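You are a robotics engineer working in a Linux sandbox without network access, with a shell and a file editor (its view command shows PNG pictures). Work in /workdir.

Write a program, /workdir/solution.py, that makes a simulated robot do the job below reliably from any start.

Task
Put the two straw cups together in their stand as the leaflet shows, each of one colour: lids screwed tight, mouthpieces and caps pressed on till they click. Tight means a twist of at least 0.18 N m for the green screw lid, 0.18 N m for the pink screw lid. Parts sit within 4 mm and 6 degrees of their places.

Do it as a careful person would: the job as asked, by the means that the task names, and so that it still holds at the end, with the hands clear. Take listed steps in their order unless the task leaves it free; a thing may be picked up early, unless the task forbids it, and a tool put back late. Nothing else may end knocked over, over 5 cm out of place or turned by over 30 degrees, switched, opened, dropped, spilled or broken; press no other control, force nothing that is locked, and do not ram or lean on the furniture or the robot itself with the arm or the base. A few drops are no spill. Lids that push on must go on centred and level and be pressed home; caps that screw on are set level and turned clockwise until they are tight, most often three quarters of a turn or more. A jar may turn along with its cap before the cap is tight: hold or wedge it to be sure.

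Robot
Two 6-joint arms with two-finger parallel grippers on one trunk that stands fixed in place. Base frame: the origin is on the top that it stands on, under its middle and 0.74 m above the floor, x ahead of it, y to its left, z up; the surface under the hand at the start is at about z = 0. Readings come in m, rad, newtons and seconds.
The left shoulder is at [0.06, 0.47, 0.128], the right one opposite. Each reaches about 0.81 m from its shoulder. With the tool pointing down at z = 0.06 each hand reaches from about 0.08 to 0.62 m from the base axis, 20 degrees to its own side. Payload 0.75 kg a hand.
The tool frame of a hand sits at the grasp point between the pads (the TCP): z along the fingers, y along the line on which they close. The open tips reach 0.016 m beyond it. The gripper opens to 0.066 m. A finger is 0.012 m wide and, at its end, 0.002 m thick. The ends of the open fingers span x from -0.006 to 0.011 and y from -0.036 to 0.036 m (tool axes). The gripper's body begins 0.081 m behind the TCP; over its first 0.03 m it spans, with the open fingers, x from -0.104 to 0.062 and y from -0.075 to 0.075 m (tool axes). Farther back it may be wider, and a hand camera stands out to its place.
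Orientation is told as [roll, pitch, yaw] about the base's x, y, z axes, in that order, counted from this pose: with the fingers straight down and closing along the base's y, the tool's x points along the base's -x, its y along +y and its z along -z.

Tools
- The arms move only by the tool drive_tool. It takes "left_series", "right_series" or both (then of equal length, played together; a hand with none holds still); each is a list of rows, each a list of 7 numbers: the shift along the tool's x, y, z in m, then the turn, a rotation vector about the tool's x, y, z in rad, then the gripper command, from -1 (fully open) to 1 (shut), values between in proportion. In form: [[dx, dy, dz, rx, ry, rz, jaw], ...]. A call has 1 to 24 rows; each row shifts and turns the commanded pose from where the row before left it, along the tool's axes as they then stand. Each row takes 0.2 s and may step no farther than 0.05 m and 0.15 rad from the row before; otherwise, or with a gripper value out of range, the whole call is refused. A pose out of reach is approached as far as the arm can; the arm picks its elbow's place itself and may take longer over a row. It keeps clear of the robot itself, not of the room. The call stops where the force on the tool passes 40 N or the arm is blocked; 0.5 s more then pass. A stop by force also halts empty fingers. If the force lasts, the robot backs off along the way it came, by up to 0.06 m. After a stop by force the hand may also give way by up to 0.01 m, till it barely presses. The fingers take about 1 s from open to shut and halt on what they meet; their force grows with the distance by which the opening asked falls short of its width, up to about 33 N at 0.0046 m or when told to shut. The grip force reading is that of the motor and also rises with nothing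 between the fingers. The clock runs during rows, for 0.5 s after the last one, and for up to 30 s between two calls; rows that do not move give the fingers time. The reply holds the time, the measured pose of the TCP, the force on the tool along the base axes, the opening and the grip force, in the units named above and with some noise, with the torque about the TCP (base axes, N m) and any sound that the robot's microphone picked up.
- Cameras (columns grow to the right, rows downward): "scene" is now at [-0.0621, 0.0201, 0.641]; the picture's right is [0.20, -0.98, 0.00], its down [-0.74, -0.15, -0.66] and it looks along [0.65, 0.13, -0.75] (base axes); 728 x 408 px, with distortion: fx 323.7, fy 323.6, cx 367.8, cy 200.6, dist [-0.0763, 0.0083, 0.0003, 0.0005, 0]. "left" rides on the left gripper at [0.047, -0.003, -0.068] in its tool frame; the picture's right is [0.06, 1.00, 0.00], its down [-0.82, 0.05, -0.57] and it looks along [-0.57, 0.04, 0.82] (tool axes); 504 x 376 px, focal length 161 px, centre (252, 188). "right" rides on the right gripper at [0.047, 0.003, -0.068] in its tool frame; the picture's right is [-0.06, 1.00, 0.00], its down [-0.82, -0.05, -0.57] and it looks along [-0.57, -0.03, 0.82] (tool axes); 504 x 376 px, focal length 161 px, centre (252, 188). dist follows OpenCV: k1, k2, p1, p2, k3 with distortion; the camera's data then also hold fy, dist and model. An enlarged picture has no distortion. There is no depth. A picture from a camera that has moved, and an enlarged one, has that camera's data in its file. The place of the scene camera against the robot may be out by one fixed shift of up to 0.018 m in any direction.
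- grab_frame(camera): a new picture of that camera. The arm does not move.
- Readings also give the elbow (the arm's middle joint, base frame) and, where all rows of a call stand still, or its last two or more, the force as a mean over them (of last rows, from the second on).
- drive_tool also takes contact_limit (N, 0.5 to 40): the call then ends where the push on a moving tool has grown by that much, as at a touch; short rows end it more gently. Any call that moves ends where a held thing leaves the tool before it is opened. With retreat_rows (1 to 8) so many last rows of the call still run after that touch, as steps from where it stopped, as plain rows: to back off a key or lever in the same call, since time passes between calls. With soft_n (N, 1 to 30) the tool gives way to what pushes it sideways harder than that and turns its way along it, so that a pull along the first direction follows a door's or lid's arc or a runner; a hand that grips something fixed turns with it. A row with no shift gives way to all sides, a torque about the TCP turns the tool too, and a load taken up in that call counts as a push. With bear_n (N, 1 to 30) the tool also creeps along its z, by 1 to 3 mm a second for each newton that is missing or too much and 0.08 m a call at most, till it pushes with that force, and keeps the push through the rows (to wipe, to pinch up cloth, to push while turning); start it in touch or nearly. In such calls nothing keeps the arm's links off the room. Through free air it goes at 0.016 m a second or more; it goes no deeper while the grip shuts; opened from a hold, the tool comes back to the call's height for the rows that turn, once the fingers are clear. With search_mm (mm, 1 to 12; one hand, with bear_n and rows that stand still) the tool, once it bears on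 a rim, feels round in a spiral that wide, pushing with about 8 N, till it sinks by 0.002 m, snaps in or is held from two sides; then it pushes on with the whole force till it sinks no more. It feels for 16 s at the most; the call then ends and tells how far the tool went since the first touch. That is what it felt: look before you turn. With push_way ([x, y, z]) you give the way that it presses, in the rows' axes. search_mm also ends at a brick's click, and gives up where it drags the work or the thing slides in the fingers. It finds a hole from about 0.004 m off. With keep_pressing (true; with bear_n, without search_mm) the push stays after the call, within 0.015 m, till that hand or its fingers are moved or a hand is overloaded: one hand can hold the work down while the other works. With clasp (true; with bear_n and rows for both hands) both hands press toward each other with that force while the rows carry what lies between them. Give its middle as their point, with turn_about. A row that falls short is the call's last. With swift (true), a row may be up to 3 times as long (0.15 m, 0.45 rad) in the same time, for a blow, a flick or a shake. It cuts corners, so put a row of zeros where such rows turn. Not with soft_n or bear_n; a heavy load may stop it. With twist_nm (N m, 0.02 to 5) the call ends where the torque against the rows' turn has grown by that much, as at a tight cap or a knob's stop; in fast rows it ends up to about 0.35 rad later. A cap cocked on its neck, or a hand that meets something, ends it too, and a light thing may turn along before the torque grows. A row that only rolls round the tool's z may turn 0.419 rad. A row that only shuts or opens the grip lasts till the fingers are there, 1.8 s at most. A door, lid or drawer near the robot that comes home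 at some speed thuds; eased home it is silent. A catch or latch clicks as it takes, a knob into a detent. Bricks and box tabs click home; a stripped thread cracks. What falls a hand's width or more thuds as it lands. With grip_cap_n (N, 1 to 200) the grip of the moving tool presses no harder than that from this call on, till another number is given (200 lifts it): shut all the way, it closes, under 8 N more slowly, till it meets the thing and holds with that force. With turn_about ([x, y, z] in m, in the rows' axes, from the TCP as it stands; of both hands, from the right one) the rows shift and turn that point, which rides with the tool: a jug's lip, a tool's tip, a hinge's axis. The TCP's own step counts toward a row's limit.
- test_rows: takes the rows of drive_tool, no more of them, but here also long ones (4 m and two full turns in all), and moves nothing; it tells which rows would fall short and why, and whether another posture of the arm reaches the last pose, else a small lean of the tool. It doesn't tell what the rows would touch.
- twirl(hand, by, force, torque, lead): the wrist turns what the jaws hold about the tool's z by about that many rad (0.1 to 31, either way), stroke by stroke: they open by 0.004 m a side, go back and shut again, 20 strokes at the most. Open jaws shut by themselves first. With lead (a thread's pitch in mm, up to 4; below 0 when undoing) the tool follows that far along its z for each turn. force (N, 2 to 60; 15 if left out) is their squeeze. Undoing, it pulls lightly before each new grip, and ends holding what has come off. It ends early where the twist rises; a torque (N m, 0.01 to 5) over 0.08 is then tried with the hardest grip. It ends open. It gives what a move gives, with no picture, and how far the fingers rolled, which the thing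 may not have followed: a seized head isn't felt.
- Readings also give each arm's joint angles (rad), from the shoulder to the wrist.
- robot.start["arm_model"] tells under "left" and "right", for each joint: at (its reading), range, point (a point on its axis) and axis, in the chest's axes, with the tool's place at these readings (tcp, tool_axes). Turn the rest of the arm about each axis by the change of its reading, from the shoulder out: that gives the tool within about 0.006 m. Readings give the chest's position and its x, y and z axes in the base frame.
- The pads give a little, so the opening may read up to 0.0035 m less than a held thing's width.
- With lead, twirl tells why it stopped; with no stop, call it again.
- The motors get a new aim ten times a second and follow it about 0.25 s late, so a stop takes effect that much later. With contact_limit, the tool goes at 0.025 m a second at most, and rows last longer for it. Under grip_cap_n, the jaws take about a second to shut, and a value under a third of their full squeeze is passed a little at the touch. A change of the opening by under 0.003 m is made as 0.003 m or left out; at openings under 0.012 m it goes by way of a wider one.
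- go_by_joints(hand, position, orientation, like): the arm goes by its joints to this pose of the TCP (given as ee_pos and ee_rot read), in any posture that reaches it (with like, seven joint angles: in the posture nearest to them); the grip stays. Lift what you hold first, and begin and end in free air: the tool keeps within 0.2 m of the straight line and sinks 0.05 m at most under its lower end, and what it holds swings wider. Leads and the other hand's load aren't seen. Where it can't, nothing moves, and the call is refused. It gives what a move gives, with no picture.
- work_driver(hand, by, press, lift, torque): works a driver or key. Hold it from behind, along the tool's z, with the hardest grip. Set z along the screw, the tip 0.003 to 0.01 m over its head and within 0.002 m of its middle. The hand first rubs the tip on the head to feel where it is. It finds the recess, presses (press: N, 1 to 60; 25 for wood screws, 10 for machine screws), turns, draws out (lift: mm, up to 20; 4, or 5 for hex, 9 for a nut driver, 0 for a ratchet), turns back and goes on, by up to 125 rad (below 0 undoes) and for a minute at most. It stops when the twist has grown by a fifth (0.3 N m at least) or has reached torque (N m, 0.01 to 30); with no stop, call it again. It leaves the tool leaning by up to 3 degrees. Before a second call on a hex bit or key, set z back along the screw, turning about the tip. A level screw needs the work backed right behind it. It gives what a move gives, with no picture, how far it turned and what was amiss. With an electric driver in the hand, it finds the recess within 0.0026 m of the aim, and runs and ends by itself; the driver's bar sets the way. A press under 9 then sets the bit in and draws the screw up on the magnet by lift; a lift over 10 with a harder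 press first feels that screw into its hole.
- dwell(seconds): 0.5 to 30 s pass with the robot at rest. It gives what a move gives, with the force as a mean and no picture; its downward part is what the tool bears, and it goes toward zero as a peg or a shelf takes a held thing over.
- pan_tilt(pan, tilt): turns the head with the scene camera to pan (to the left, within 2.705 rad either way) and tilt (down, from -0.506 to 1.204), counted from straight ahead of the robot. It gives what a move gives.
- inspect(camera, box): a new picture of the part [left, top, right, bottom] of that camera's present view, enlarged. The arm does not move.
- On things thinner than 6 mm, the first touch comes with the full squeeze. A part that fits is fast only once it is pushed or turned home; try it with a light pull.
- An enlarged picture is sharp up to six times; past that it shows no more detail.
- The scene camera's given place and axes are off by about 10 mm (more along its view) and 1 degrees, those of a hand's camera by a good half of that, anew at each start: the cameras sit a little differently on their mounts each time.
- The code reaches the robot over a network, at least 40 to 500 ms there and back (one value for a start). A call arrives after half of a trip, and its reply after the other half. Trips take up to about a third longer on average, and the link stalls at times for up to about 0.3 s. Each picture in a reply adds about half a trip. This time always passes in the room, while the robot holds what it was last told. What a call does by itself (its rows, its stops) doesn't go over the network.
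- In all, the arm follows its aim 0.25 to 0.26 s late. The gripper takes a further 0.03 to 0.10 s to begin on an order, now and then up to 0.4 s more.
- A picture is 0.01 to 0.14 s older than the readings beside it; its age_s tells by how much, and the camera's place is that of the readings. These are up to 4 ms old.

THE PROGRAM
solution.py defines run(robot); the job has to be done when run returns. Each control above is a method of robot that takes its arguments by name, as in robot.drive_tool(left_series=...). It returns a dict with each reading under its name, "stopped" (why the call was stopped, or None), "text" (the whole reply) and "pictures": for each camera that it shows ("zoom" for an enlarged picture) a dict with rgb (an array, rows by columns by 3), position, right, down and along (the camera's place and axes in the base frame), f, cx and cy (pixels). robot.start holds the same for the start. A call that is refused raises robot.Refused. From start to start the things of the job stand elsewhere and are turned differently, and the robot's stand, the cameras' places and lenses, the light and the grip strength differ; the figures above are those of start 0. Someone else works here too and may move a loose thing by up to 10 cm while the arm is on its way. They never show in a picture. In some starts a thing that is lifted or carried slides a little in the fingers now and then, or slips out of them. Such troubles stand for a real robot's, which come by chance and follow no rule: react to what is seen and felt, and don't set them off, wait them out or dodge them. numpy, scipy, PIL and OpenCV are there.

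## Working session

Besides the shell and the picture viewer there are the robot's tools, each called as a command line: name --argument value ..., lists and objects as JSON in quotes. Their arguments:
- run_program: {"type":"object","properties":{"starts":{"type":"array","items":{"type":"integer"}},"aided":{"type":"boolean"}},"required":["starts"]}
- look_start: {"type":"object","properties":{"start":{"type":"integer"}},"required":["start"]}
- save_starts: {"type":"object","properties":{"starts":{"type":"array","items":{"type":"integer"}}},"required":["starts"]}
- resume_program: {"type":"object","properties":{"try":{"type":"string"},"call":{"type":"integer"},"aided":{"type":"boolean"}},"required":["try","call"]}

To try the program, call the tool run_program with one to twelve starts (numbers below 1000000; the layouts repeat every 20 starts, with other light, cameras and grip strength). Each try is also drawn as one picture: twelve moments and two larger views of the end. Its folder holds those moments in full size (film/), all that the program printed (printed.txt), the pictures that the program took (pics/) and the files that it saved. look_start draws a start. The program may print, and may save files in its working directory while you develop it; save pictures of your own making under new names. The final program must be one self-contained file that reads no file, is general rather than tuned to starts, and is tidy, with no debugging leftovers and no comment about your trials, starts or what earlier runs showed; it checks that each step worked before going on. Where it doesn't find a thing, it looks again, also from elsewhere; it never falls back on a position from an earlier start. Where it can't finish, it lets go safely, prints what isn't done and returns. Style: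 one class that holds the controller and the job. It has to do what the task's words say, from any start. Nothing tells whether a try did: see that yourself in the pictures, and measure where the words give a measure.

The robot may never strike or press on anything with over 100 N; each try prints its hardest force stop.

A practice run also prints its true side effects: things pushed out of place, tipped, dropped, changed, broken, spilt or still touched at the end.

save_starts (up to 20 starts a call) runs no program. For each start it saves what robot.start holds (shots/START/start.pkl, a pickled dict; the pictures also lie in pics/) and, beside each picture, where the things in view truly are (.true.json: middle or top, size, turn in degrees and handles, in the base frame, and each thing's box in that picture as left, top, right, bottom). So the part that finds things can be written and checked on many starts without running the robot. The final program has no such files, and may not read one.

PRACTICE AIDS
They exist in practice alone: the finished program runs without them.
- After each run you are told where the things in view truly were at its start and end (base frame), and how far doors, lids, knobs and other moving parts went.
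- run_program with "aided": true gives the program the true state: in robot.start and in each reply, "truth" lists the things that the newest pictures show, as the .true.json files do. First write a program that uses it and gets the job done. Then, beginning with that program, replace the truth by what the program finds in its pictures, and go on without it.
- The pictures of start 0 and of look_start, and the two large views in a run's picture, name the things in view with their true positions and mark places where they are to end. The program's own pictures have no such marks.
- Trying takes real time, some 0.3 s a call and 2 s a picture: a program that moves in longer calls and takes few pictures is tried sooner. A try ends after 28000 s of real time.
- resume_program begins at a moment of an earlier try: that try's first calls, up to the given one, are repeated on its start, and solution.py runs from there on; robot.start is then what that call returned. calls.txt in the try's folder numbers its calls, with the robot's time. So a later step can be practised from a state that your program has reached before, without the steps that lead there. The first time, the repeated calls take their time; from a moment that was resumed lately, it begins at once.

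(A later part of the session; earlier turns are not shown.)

View /workdir/pics/x1.png

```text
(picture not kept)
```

```bash
cd /workdir; wc -l src/*.py; ls
```

```text
   199 src/a_geom.py
    87 src/b_parts.py
   328 src/c_vision.py
   228 src/d_find.py
   133 src/e_arm.py
   140 src/f_plan.py
   901 src/g_job.py
  2016 total
build.py
exp
final_v1.py
final_v2.py
pics
runs
shots
solution.py
src
src_030
src_041
src_043
src_049
start0
tools
```

```bash
cd /workdir; sed -n 1,520p src/g_job.py
```

```text
# ---------------------------------------------------------------------------- the job

TRIES = 12


class StrawCupJob:
    """The controller of both arms and the cameras, and the steps of the leaflet.

    A step that goes wrong raises RuntimeError; the part is then looked for and tried again.
    """

    def __init__(self, robot):
        self.robot = robot
        self.arms = [Record(side=side, sign=sign, shoulder=np.array([0.0598, 0.47 * sign, 0.128]), jaw=-1.0,
                            told_mount=pose(), load=None) for side, sign in SIDES.items()]
        self.parts = [Record(**vars(thing(f"{colour} {kind}", SHAPES[kind], None, colour)),
                             kind=kind, seated=False, done=False, upset=False,
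                             tries=0, misses=[], dead_ends=[], ghosts=[], setback="not begun")
                      for kind in KINDS for colour in COLOURS]
        self.table = thing("table", TABLE, pose())
        self.head = self.board = self.stand = self.leaflet = None
        self.fixtures, self.room, self.frame = [], [], []
        self.random, self.clicked = np.random.default_rng(0), False
        for arm in self.arms:
            use_model(arm, 0 * MODEL_SPREAD)
        self.read(robot.start)
        for arm in self.arms:
            arm.order = links(arm.reading)[2]
            arm.mount = arm.told_mount = inverse(arm.pose) @ camera_pose(robot.start["pictures"][arm.side])

    # ------------------------------------------------------------------------ what is where

    def located(self):
        return [part for part in self.parts if part.pose is not None]

    def other(self, arm):
        return without(self.arms, arm)[0]

    def obstacles(self, arm, *left_out):
        """What the arm keeps clear of; the fingertips may come closer to the table and the board."""
        floors = [placed(item, nudged(item.pose, -2 * MM * EZ)) for item in [self.table] + self.fixtures[:1]]
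        return without(floors + self.room + self.frame + self.fixtures[1:] + self.located()
                       + arm_things(self.other(arm)), arm.load, *left_out)

    def named(self, colour, kind):
        return next(item for item in self.fixtures + self.parts if item.colour == colour and item.name.endswith(kind))

    def mate_of(self, part):
        return self.named(part.colour, JOINTS[part.kind].mate)

    def seat_of(self, part):
        """The part's pose when assembled, turned as little as possible from its present one."""
        fitting, T = JOINTS[part.kind], part.pose
        R = swing(T[:3, 2], EZ) @ T[:3, :3]
        if part.kind == RING:
            R = self.board.pose[:3, :3] @ about(EZ, np.copysign(np.pi / 2, T[:3, 0] @ self.board.pose[:3, 1]))
        return pose(R, apply(self.mate_of(part).pose, EZ * fitting.mouth) + EZ * (fitting.height - fitting.mouth))

    def off_seat(self, part):
        """How far the part is beside and above its seat, and by what angle it is turned from it."""
        fitting = JOINTS[part.kind]
        meeting = pose(p=EZ * max(fitting.mouth - fitting.height - fitting.entry, 0))
        error = difference(part.pose @ meeting, self.seat_of(part) @ meeting)
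        return Record(beside=norm(error[:2]), above=error[2], angle=norm(error[3:] * (1, 1, 0.4)),
                      meeting=meeting[:3, 3])

    def is_on_seat(self, part):
        """Whether the part sits on its mate; a push fit does so as soon as it has been entered."""
        off, fitting = self.off_seat(part), JOINTS[part.kind]
        angle, above = (15 * DEG, fitting.entry - 2.5 * MM) if part.kind in PUSH_FITS else (4 * DEG, 2.5 * MM)
        return off.beside < 3 * MM and off.angle < angle and off.above < above

    def suppose_seated(self, part):
        """Has a lost part looked for on its mate first."""
        part.pose = pose()
        part.pose, part.seated = self.seat_of(part), True

    def restack(self, cup):
        """Supposes the parts that are fast on a cup to be at their places, and returns them."""
        riders = [part for part in self.parts if part.carrier is cup]
        for part in riders:
            self.suppose_seated(part)
            part.pose = nudged(part.pose, -EZ * JOINTS[part.kind].travel)
        return riders

    def lift_for(self, part):
        """How far the part has to be lifted to come free of whatever it may stand in."""
        return max(0.05, JOINTS[part.kind].rise * (tilt_of(part.pose) < 30 * DEG))

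    # ------------------------------------------------------------------------ moving

    def read(self, reply):
        self.reply = reply
        self.clicked |= any(sound in str(reply.get("heard")) for sound in ("snap", "click"))
        for arm in self.arms:
            roll, pitch, yaw = reply[f"{arm.side}_ee_rot"]
            arm.reading = joints_for(pose(about(EZ, yaw) @ about(EY, pitch) @ about(EX, roll) @ DOWN,
                                          reply[f"{arm.side}_ee_pos"] - arm.shoulder))
            arm.q = arm.reading + arm.offsets
            arm.pose = arm.base @ links(arm.q)[2]
            gap, force = reply[f"{arm.side}_finger_gap"], reply[f"{arm.side}_contact_force"]
            arm.push, arm.shove, arm.squeeze = force[2], np.hypot(*force[:2]), reply[f"{arm.side}_grasp_force"]
            arm.twist = -links(arm.reading)[2][:3, 2] @ reply[f"{arm.side}_torque"]
            if arm.load:
                arm.load.pose = arm.pose @ arm.hold
                arm.load.squash = np.clip(arm.load.squash + (arm.gap - gap) / arm.errand.grip.width, 0,
                                          14 * JOINTS[arm.load.kind].give)
            arm.gap = gap

    def play(self, arm, tools, **options):
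        """Orders the tool through poses given from the shoulder, as the readings count them."""
        tools = np.array([*tools, tools[-1]])
        for chunk in np.array_split(tools, -(-len(tools) // 24)):
            rows = [[*map(float, np.r_[step[:3, 3], rotvec(step), arm.jaw])]
                    for step in inverse(np.array([arm.order, *chunk[:-1]])) @ chunk]
            pushed, shoved = arm.push, arm.shove
            try:
                self.read(self.robot.drive_tool(**{f"{arm.side}_series": rows}, **options))
            except self.robot.Refused as refusal:
                raise RuntimeError(f"the {arm.side} arm refused: {refusal}") from refusal
            arm.order = chunk[-1]
            gave_way = arm.push < min(pushed - 15, 12) and self.strain(arm) > 0.025
            stopped = self.reply["stopped"] or gave_way and f"the {arm.side} arm has given way"
            if stopped:
                arm.order = links(arm.reading)[2]
            if arm.load and (arm.gap < 0.45 * arm.errand.grip.width or stopped and arm.squeeze < 2):
                self.lose(arm)
            if stopped and (arm.load or "left the tool" not in stopped):
                raise RuntimeError(stopped)
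            if arm.shove > max(shoved + 2, 23):
                raise RuntimeError(f"the {arm.side} hand has met something")

    def lose(self, arm):
        part, arm.load = arm.load, None
        part.squash, part.carrier = 0, None
        if self.off_seat(part).beside < 0.04:
            self.suppose_seated(part)
        else:
            part.pose = None
        raise RuntimeError(f"the {part.name} has slipped out")

    def drive(self, arm, path, speed=1.0):
        """Drives along joint waypoints, taking up each joint's dead band where it turns round."""
        path = np.vstack([arm.q, path])
        tools = links(path)[2]
        strides = np.array([difference(a, b) for a, b in zip(tools[1:], tools)])
        marks = np.cumsum(np.r_[0, 1e-9 + np.max([norm(strides[:, :3]) / 0.036, norm(strides[:, 3:]) / 0.118,
                                                  np.abs(np.diff(path, axis=0)).max(1) / 0.2], 0)])
        count = int(marks[-1] / speed + 2.5)
        pace = np.minimum(np.minimum(np.arange(count), np.arange(count)[::-1]) * 0.5 + 0.4, 1)
        aims = np.array([np.interp(np.cumsum(np.r_[0, pace]) / pace.sum() * marks[-1], marks, q) for q in path.T]).T
        orders, lead = [], np.clip(joints_for(arm.order) - arm.reading, -DEAD_BAND, DEAD_BAND)
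        for before, aim in zip(np.vstack([aims[0], aims]), aims):
            lead = np.clip(lead + 5 * (aim - before), -DEAD_BAND, DEAD_BAND)
            orders.append(aim + lead - arm.offsets)
        self.play(arm, links(np.array(orders))[2])
        drift = difference(links(aims[-1] - arm.offsets)[2], links(arm.reading)[2])
        arm.order = nudged(arm.order, *(-0.3 * drift).reshape(2, 3))

    def slide(self, arm, target, speed=0.5):
        """Goes straight to a tool pose."""
        change = difference(target, arm.pose)
        shares = np.linspace(0, 1, 2 + int(norm(change[:3]) / 0.006 + norm(change[3:]) / 0.05))[1:]
        path = joints_for(inverse(arm.base) @ [nudged(arm.pose, *(change * s).reshape(2, 3)) for s in shares])
        if joint_room(path).min() < min(-0.09, joint_room(arm.q) - 0.01):
            raise RuntimeError(f"the {arm.side} arm can't reach that far")
        self.drive(arm, path, speed)
        note("  slid", difference(target, arm.pose) / np.repeat([MM, DEG], 3))

    def creep(self, arm, step):
        """A small shift without any turn, which the arm follows best."""
        self.play(arm, [nudged(arm.order, step)])

    def strain(self, arm):
        """How far the ordered pose lies below the tool: the soft joints press in proportion."""
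        return links(arm.reading)[2][2, 3] - arm.order[2, 3]

    def settle(self, arm, target):
        """Creeps till the readings put the pads at their target, but not on into what they touch."""
        for _ in range(7):
            error = apply(target, PAD) - apply(arm.pose, PAD)
            note("  settle", error / MM, arm.push)
            if arm.push > 9:
                error[2] = max(error[2], 0.5 * MM)
            if norm(error * (1, 1, 0.6)) < 0.9 * MM or self.strain(arm) > 11 * MM:
                break
            self.creep(arm, np.clip(error * (0.9, 0.9, 0.7), -3 * MM, 3 * MM))

    def set_gap(self, arm, gap, **options):
        arm.jaw = jaw_for(gap)
        self.play(arm, [arm.order] * 2, **options)

    def let_go(self, arm, gap):
        if arm.load:
            arm.load.squash, arm.load.carrier, arm.load = 0, None, None
        self.set_gap(arm, gap)

    def back_off(self, arm):
        """Draws the fingers back and a little up, leaning the hand as far as the arm's reach demands."""
        axis = unit(np.cross(arm.pose[:3, 3] - arm.shoulder, EZ))
        targets = [nudged(arm.pose, EZ * 0.015 * np.sin(tilt_of(arm.pose)), axis * lean * DEG) @ pose(p=-EZ * BACK_OFF)
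                   for lean in (0, 5, 10, 15, -8)]
        rooms = joint_room(joints_for(inverse(arm.base) @ targets))
        self.slide(arm, targets[np.argmax(np.minimum(rooms, min(joint_room(arm.q), 0) - 0.03))], 0.4)

    def go_to(self, arm, target):
        self.travel(arm, joints_for(inverse(arm.stand) @ target))

    def travel(self, arm, goal):
        """Goes to the joint angles through free air."""
        arm.base = arm.stand
        self.read(self.reply)
        path = free_path(arm, goal, self.obstacles(arm), self.random)
        if path is None:
            raise RuntimeError(f"no free way for the {arm.side} arm")
        self.drive(arm, path)

    def park(self, arm):
        goal = joints_for(pose(DOWN, (0.22, 0, 0.16)))
        if np.abs(goal - arm.q).max() > 0.1:
            self.travel(arm, goal)

    # ------------------------------------------------------------------------ looking

    def enlarged(self, camera, corners):
        return self.robot.inspect(camera=camera, box=[int(round(c)) for c in corners])["pictures"]["zoom"]

    def overview(self):
        """One sharp picture of the whole work top."""
        told = self.robot.start["pictures"]["scene"]
        size, centre = np.array(told["rgb"].shape[1::-1]), np.array([told["cx"], told["cy"]])
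        low, high = np.clip(centre + told["f"] * np.array([(-0.9, -0.36), (0.9, 0.62)]), 0, size)
        span = np.max((high - low) / size) * 0.56 * size
        picture = mosaic([self.enlarged("scene", (x, y, x + span[0], y + span[1]))
                          for x in (low[0], high[0] - span[0]) for y in (low[1], high[1] - span[1])])
        self.head = self.head or Record(pose=camera_pose(picture))
        return view_of(picture, self.head)

    def hand_view(self, arm):
        return view_of(self.robot.grab_frame(camera=arm.side)["pictures"][arm.side], arm, arm.mount)

    def close_view(self, arm, point, radius):
        """An enlarged picture round a point, by the arm's camera or, without an arm, the head's."""
        name, body, mount = (arm.side, arm, arm.mount) if arm else ("scene", self.head, pose())
        told, local = self.robot.start["pictures"][name], apply(inverse(body.pose @ mount), point)
        depth, size = max(local[2], 0.03), np.array(told["rgb"].shape[1::-1])
        flat = local[:2] / depth
        flat *= np.polyval([*told.get("dist", (0, 0))[1::-1], 1], flat @ flat)
        half = np.clip(told["f"] * radius * norm(local) / depth ** 2, 34, size / 2)
        centre = np.clip((told["cx"], told["cy"]) + told["f"] * flat, half, size - half)
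        return view_of(self.enlarged(name, np.r_[centre - half, centre + half]), body, mount)

    def measure(self, arm, views, part, prior, doubt, also_free=()):
        """Fits the hand and the part to the pictures; False if they don't show the part about there.

        prior is the information on the part's pose at a doubt of 1.
        """
        def fit_all(reaches):
            fit([(view, marks, self.robot_in(view) + [self.leaflet]) for view in views],
                [(arm, stiffness(1.2, 0.2)), (part, prior / doubt ** 2), *also_free], reaches)

        marks = self.fixtures + self.located()
        fit_all((22, 14, 8, 5, 4) if doubt > 1.5 else (9, 5, 4))
        if not borne_out(part, 0.78, 0.55):
            note("  WIDER", part.name, part.match.outline, part.match.outer, part.match.detail, part.match.inner)
            trials = [part]
            for step in 7 * self.random.normal(size=(24, 7)) @ np.linalg.cholesky(inverse(prior)).T:
                trials.append(Record(**{**vars(part), "pose": nudged(part.pose, step[:3], step[3:6])}))
                fit([(view, trials[-1:], near_in(view, part, self.scenery(view, part))) for view in views],
                    [(trials[-1], prior / 25)], (30, 22, 14, 8, 5, 4))
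            best = max((trial for trial in trials if trial.match.total >= part.match.total / 3),
                       key=lambda trial: trial.match.worth)
            part.pose, part.squash = best.pose, best.squash
            fit_all((9, 5, 4))
        arm.base = arm.pose @ inverse(links(arm.q)[2])
        if arm.load:
            arm.hold = inverse(arm.pose) @ arm.load.pose
        note("  measure", difference(arm.pose, arm.stand @ links(arm.q)[2]) / np.repeat([MM, DEG], 3), part.name, part.match.outline, part.match.outer, part.match.detail, part.match.inner, *[note("m", v, marks, self.robot_in(v)) or "" for v in views])
< truncated lines 279-281 >
...t_seat(self, arm, part, doubt):
        """Measures a part at its seat, and all that is under it, from the head and the hand."""
        point = (apply(self.mate_of(part).pose, EZ * JOINTS[part.kind].mouth) + middle_of(part)) / 2
        views = [self.close_view(None, point, 0.075), self.close_view(arm, point, 0.07)]
        below = [(item, stiffness((0.4, 0.4, 0.05), (0.2, 0.2, 2)) if item.kind == CUP else stiffness(0.15, 0.1))
                 for item in self.parts if item.done and item.colour == part.colour]
        below.append((self.stand, stiffness((0.2, 0.2, 0.001), (0.001, 0.001, 0.1))))
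        is_held = part is arm.load
        seen = self.measure(arm, views, part, pinched(part) if is_held else stiffness(1, 1.5), doubt, below)
        if not seen or part.match.count < 15 or self.off_seat(part).above < -JOINTS[part.kind].travel - 3 * MM:
            part.pose, part.seated = part.pose if is_held else None, False
            raise RuntimeError(f"the {part.name} isn't where it should be")
        note("  off", part.name, (apply(part.pose, self.off_seat(part).meeting) - apply(self.seat_of(part), self.off_seat(part).meeting)) / MM, self.off_seat(part).angle / DEG, part.squash * 100., "mate", (self.mate_of(part).pose[:3, 3] - self.board.pose[:3, 3]) / MM, tilt_of(self.mate_of(part).pose) / DEG)
        part.seated = not is_held and self.is_on_seat(part)
        if not is_held and not part.seated:
            raise RuntimeError(f"the {part.name} doesn't sit right")
        return self.off_seat(part)

    def find_workplace(self):
        for pan, tilt in ((0.05, 1.0), (0.3, 0.9), (-0.25, 0.9)):
            self.read(self.robot.pan_tilt(pan=pan, tilt=tilt))
            self.robot.dwell(seconds=1)
            self.head = None
            view = self.overview()
            T, colours = find_stand(view)
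            if T is None:
                continue
            self.board = Record(pose=T)
            self.fixtures = fixtures_on(self.board, colours)
            fit([(view, self.fixtures, [])],
                [(self.head, stiffness(12, 1.2)), (self.board, stiffness((30, 30, 0.01), (0.001, 0.001, 4)))],
                (24, 16, 10, 6, 4, 3), 9)
            if self.fixtures[0].match.share > 0.5:
                self.stand = self.fixtures[1]
                for colour in COLOURS:
                    self.named(colour, "socket").carrier = self.stand
                self.leaflet = thing("leaflet", LEAFLET, find_leaflet(view, self.board))
                self.furnish()
                return view
        raise RuntimeError("the stand is nowhere to be seen")

    def furnish(self):
        """Sets up the fixed obstacles; the robot's own stand where the arms' models put them."""
        feet = [pose(p=arm.stand[:3, 3] * (1, 1, 0)) for arm in self.arms]
        middle = pose(p=np.mean([arm.model[:3] for arm in self.arms], 0) * (1, 1, 0))
        self.frame = [thing("mast", MAST, middle)] + [thing("foot", ARM_FOOT, T) for T in feet]
        self.room = [thing("guard", MAST_GUARD, middle)] + [thing("guard", FOOT_GUARD, T) for T in feet]
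        self.room += [self.leaflet, thing("walls", WALLS, self.board.pose)]

    def robot_in(self, view):
        return self.frame + [item for arm in self.arms
                             for item in (finger_things(arm) if view.body is arm else arm_things(arm))]

    def scenery(self, view, *left_out):
        return without(self.fixtures + self.located() + self.robot_in(view), *left_out)

    def still_there(self, view, part):
        """Whether the picture agrees with the part's place as far as it shows it; forgets a wrong place."""
        if part.pose is None:
            return False
        guess = placed(part, part.pose)
        known = near_in(view, guess, self.scenery(view, part))
        fit([(view, [guess], known)], [(guess, lying(guess, 0.2))], (6, 3), 5)
        judge(view, guess, evidence(view, part.colour, known))
        if guess.sure:
            part.pose = guess.pose
        elif guess.missed > max(0.15, 0.5 * guess.seen):
            part.pose = None
            return False
        return guess.sure or guess.seen + guess.missed < 0.3 or guess.missed < 0.06 and borne_out(guess, 0.95, 0.6)

    def find(self, view, parts):
        """Placed copies of those parts of one colour that the picture shows, but for known illusions."""
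        supports = [self.table, thing("bed", BED, self.board.pose)] + [part for part in self.parts if part.done]
        supports += without(self.fixtures, *(self.mate_of(part) for part in parts if part.upset))
        found = locate(view, parts, self.scenery(view, *parts), supports, self.leaflet) if parts else []
        return [g for g in found if g.sure or all(norm(middle_of(g) - spot) > 0.02 for spot in g.ghosts)]

    def take_stock(self, view, parts):
        """Finds loose parts in a picture, the plainest first."""
        for colour in COLOURS:
            sought = {part.name: part for part in parts if part.colour == colour and not self.still_there(view, part)}
            while found := self.find(view, list(sought.values())):
                for guess in [g for g in found if g.sure] or [max(found, key=lambda g: g.worth / g.area)]:
                    sought.pop(guess.name).pose = guess.pose
                    note("found", guess.name, middle_of(guess) / MM, tilt_of(guess.pose) / DEG, guess.sure, guess.seen, guess.missed, guess.match.outline)
        note("stock", view, self.fixtures + self.located(), self.robot_in(view))

    def sighting(self, arm, reach):
        """Joint readings, the hand camera's true pose and its weights."""
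        view, marks = self.hand_view(arm), self.fixtures + self.located()
        shift = best_shift(view, marks, finger_things(arm), reach)
        spot, eye = project(view, self.board.pose[:3, 3])[0].clip(80, 300), pose(p=eye_of(view)[:3, 3])
        arm.pose = eye @ pose(swing(rays(view, spot + shift), rays(view, spot))) @ inverse(eye) @ arm.pose
        doubt = fit([(view, marks, self.robot_in(view))], [(arm, stiffness(20, 4))], (16, 12, 8, 5, 3), 8)
        if sum(m.match.count for m in marks) <= 0.5 * sum(m.match.total for m in marks):
            raise RuntimeError("the picture is unclear")
        doubt += inverse(stiffness(0.5, 0.12))
        return arm.reading, eye_of(view), inverse(np.linalg.cholesky(doubt[:6, :6]))

    def learn_arm(self, arm):
        """Looks at the work from several postures to learn where the hand and its camera truly are."""
        sightings = []
        for q in viewing_postures(arm, self.board.pose[:3, 3], self.obstacles(arm), self.random):
            with suppress(RuntimeError):
                self.travel(arm, q)
                sightings.append(self.sighting(arm, 36 if len(sightings) < 3 else 15))
                calibrate(arm, sightings)
            self.read(self.reply)
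        note("model", arm.model[:18] / np.r_[[MM] * 3, [DEG] * 3, [MM] * 3, [DEG] * 9], calibrate(arm, sightings))
        self.park(arm)
        if len(sightings) < 4:
            raise RuntimeError(f"the {arm.side} hand's camera doesn't show the work")

    def loose_parts(self):
        return [part for part in self.parts if not part.seated and not part.carrier]

    def survey(self):
        """Looks at the whole top: whether the stand and the cups have moved, and where the loose parts are."""
        for arm in self.arms:
            self.park(arm)
        view = self.overview()
        stacked = [self.stand] + [self.named(colour, "socket") for colour in COLOURS] + [
            part for part in self.parts if part.seated]
        body = Record(pose=self.stand.pose)
        copies = [Record(**{**vars(item), "carrier": body}) for item in stacked]
        fit([(view, copies, self.scenery(view, *stacked))], [(body, stiffness((5, 5, 1e-3), (1e-3, 1e-3, 2)))],
            (22, 14, 8, 4, 3))
        note("  stand", difference(body.pose, self.stand.pose) / np.repeat([MM, DEG], 3))
        if norm(difference(body.pose, self.stand.pose) * (1, 1, 0, 0, 0, 0.07)) > 1.5 * MM:
            for item, copy in zip(stacked, copies):
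                item.pose = copy.pose
        for colour in COLOURS:
            self.check_standing(view, self.named(colour, CUP))
        self.take_stock(view, self.loose_parts())

    def check_standing(self, view, cup):
        """Has a cup that no longer stands in its socket set up anew, in one piece with what is on it."""
        stack = [part for part in self.parts if part.colour == cup.colour and part.done and part.kind != RING]
        place = covered(view, stack) > 0.5
        if -evidence(view, cup.colour, self.robot_in(view))[place].clip(None, 0).sum() <= 0.08 * place.sum():
            return
        stack = [cup] + self.restack(cup)
        cup.shape = shape(*(Record(profile=part.shape.core.profile, frame=inverse(cup.pose) @ part.pose)
                            for part in stack))
        cup.upset = True
        for part in stack:
            part.pose, part.seated, part.done, part.setback = None, False, False, "the cup was upset"
        raise RuntimeError(f"the {cup.name} has been upset")

    def search(self, part):
        """Looks for a part with the hands' cameras, outward and then back toward the shoulders."""
        for radius, roll, lean in ((0.22, 0, 0), (0.58, 2.7, 0.3)):
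            for arm in self.arms:
                for waist in np.array([-110, -75, -50, -25, 10, 55]) * DEG * arm.sign:
                    q = joints_for(pose(about(EZ, waist)) @ pose(about(EY, -lean) @ DOWN @ about(EZ, roll * arm.sign),
                                                                 (radius, 0, 0.11)))
                    if part.pose is None and room_around(arm, q[None], arm.gap, self.obstacles(arm))[0] > 0.025:
                        self.travel(arm, q)
                        self.take_stock(self.hand_view(arm), [item for item in self.parts if item.pose is None])
                self.park(arm)
        if part.pose is None:
            part.ghosts = []
            self.suppose_seated(part)
            raise RuntimeError(f"the {part.name} is nowhere to be seen")

    # ------------------------------------------------------------------------ fetching a part

    def ways(self, part, T, grips, arms, rise=0.05, **options):
        """Costs and tool poses, by arm and grip, for handling the part at pose T."""
        _, distinct, index = np.unique([id(grip) for grip in grips], return_index=True, return_inverse=True)
        costs, tools = zip(*(approaches(arm, part.kind, T, [grips[k] for k in distinct], self.obstacles(arm, part),
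                                        rise, **options) for arm in arms))
        return np.array(costs)[:, index], np.array(tools)[:, index]

    def ways_to_seat(self, part, holds, arms, slack=0.0):
        return self.ways(part, self.seat_of(part), holds, arms, JOINTS[part.kind].rise, eye=self.head.pose[:3, 3],
                         slack=slack)

    def stopovers(self, part):
        """Poses in which the part can be left on a free spot, to be taken anew."""
        x, y = np.mgrid[0.1:0.33:0.015, -0.3:0.31:0.02].reshape(2, -1)
        inside = np.min((0.135, 0.36) - np.abs(apply(inverse(self.board.pose), np.c_[x, y, 0 * x])[:, :2]), 1)
        spots, radius = np.c_[x, y, 9 * MM * (inside > 0)], part.shape.radius
        space = clearance(spots + EZ * 0.01, 0, without(self.frame + self.fixtures[1:] + self.located(), part), 0.1)
        worth = np.where((np.abs(inside) > 0.7 * radius) & (space > radius), space - 0.1 * np.abs(y), -np.inf)
        for _ in range(3):
            if np.isfinite(worth.max()):
                spot = spots[worth.argmax()]
                worth[norm(spots - spot) < 0.12] = -np.inf
                yield from (nudged(T, spot) for T in resting_poses(part, STOPOVER_TILTS[part.kind])[::4])

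    def plan(self, part, aside=False, margin=MARGIN):
        """The arm, the grip and the tool pose for taking the part, and a stopover if it needs one."""
        grips = grips_for(part.kind)
        own, holds = np.array([grip.cost for grip in grips]), [grip.held for grip in grips]
        taking, tools = self.ways(part, part.pose, grips, self.arms, self.lift_for(part), margin=margin)
        taking += [1.5 * part.misses.count(grip.width) for grip in grips]
        taking += sum(3 * (norm((tools - tool) @ (0, 0, -0.1, 1)) < 0.03) for tool in part.dead_ends)
        taking += own + self.random.uniform(0, 0.3 * max(part.tries - 2, 0), taking.shape)
        seating, _ = self.ways_to_seat(part, holds, self.arms, 0.1)
        best, stopover = taking + (np.inf if aside else seating), None
        for T in self.stopovers(part):
            if best.min() <= taking.min() + (5 if stopover is None else 7):
                break
            there, _ = self.ways(part, T, holds, self.arms)
            total = taking + there + min((own + there + seating).min(), 30 + 10 * tilt_of(T)) + 3
            if total.min() < best.min():
                best, stopover = total, T
        if np.isinf(best.min()):
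            return None
        a, g = np.unravel_index(best.argmin(), best.shape)
        note("plan", part.name, self.arms[a].side, best.min(), own[g], taking[a, g], seating[a, g], "tilt", 180 - tilt_of(tools[a, g]) / DEG, 180 - tilt_of(holds[g].tool) / DEG, "" if stopover is None else ("STOPOVER", stopover[:3, 3], tilt_of(stopover) / DEG), grips[g].width / MM, grips[g].gap / MM, grips[g].skew)
        return Record(part=part, arm=self.arms[a], grip=grips[g], tool=tools[a, g], stopover=stopover, failures=0)

    def choose_errand(self, part):
        """A way to take the part or, where another one is in the way, that one."""
        nearby = [item for item in without(self.loose_parts(), part) if item.pose is not None
                  and norm(middle_of(item) - middle_of(part)) < item.shape.radius + part.shape.radius + 0.02]
        for margin in (MARGIN, 0, -MARGIN):
            for item in [part] + sorted(nearby, key=lambda item: norm(middle_of(item) - middle_of(part))):
                if errand := self.plan(item, item is not part, margin):
                    return errand
        part.pose = None
        raise RuntimeError(f"no hand can get at the {part.name}")

    def fetch(self, part):
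        """Picks up the part, or what is in its way; returns the arm that holds it."""
        for _ in range(3):
            errand = self.choose_errand(part)
            if self.aim(errand):
                return self.pick(errand)
            self.park(errand.arm)
        raise RuntimeError(f"the {part.name} keeps moving")

    def look_at_loose(self, arm, part):
        """Measures a loose part from the head and the hand; where it fits badly, it is sought anew."""
        spot = middle_of(part)
        views = [self.close_view(None, spot, part.shape.radius + 0.03), self.hand_view(arm)]
        self.measure(arm, views, part, lying(part, 1.5), 1.5)
```

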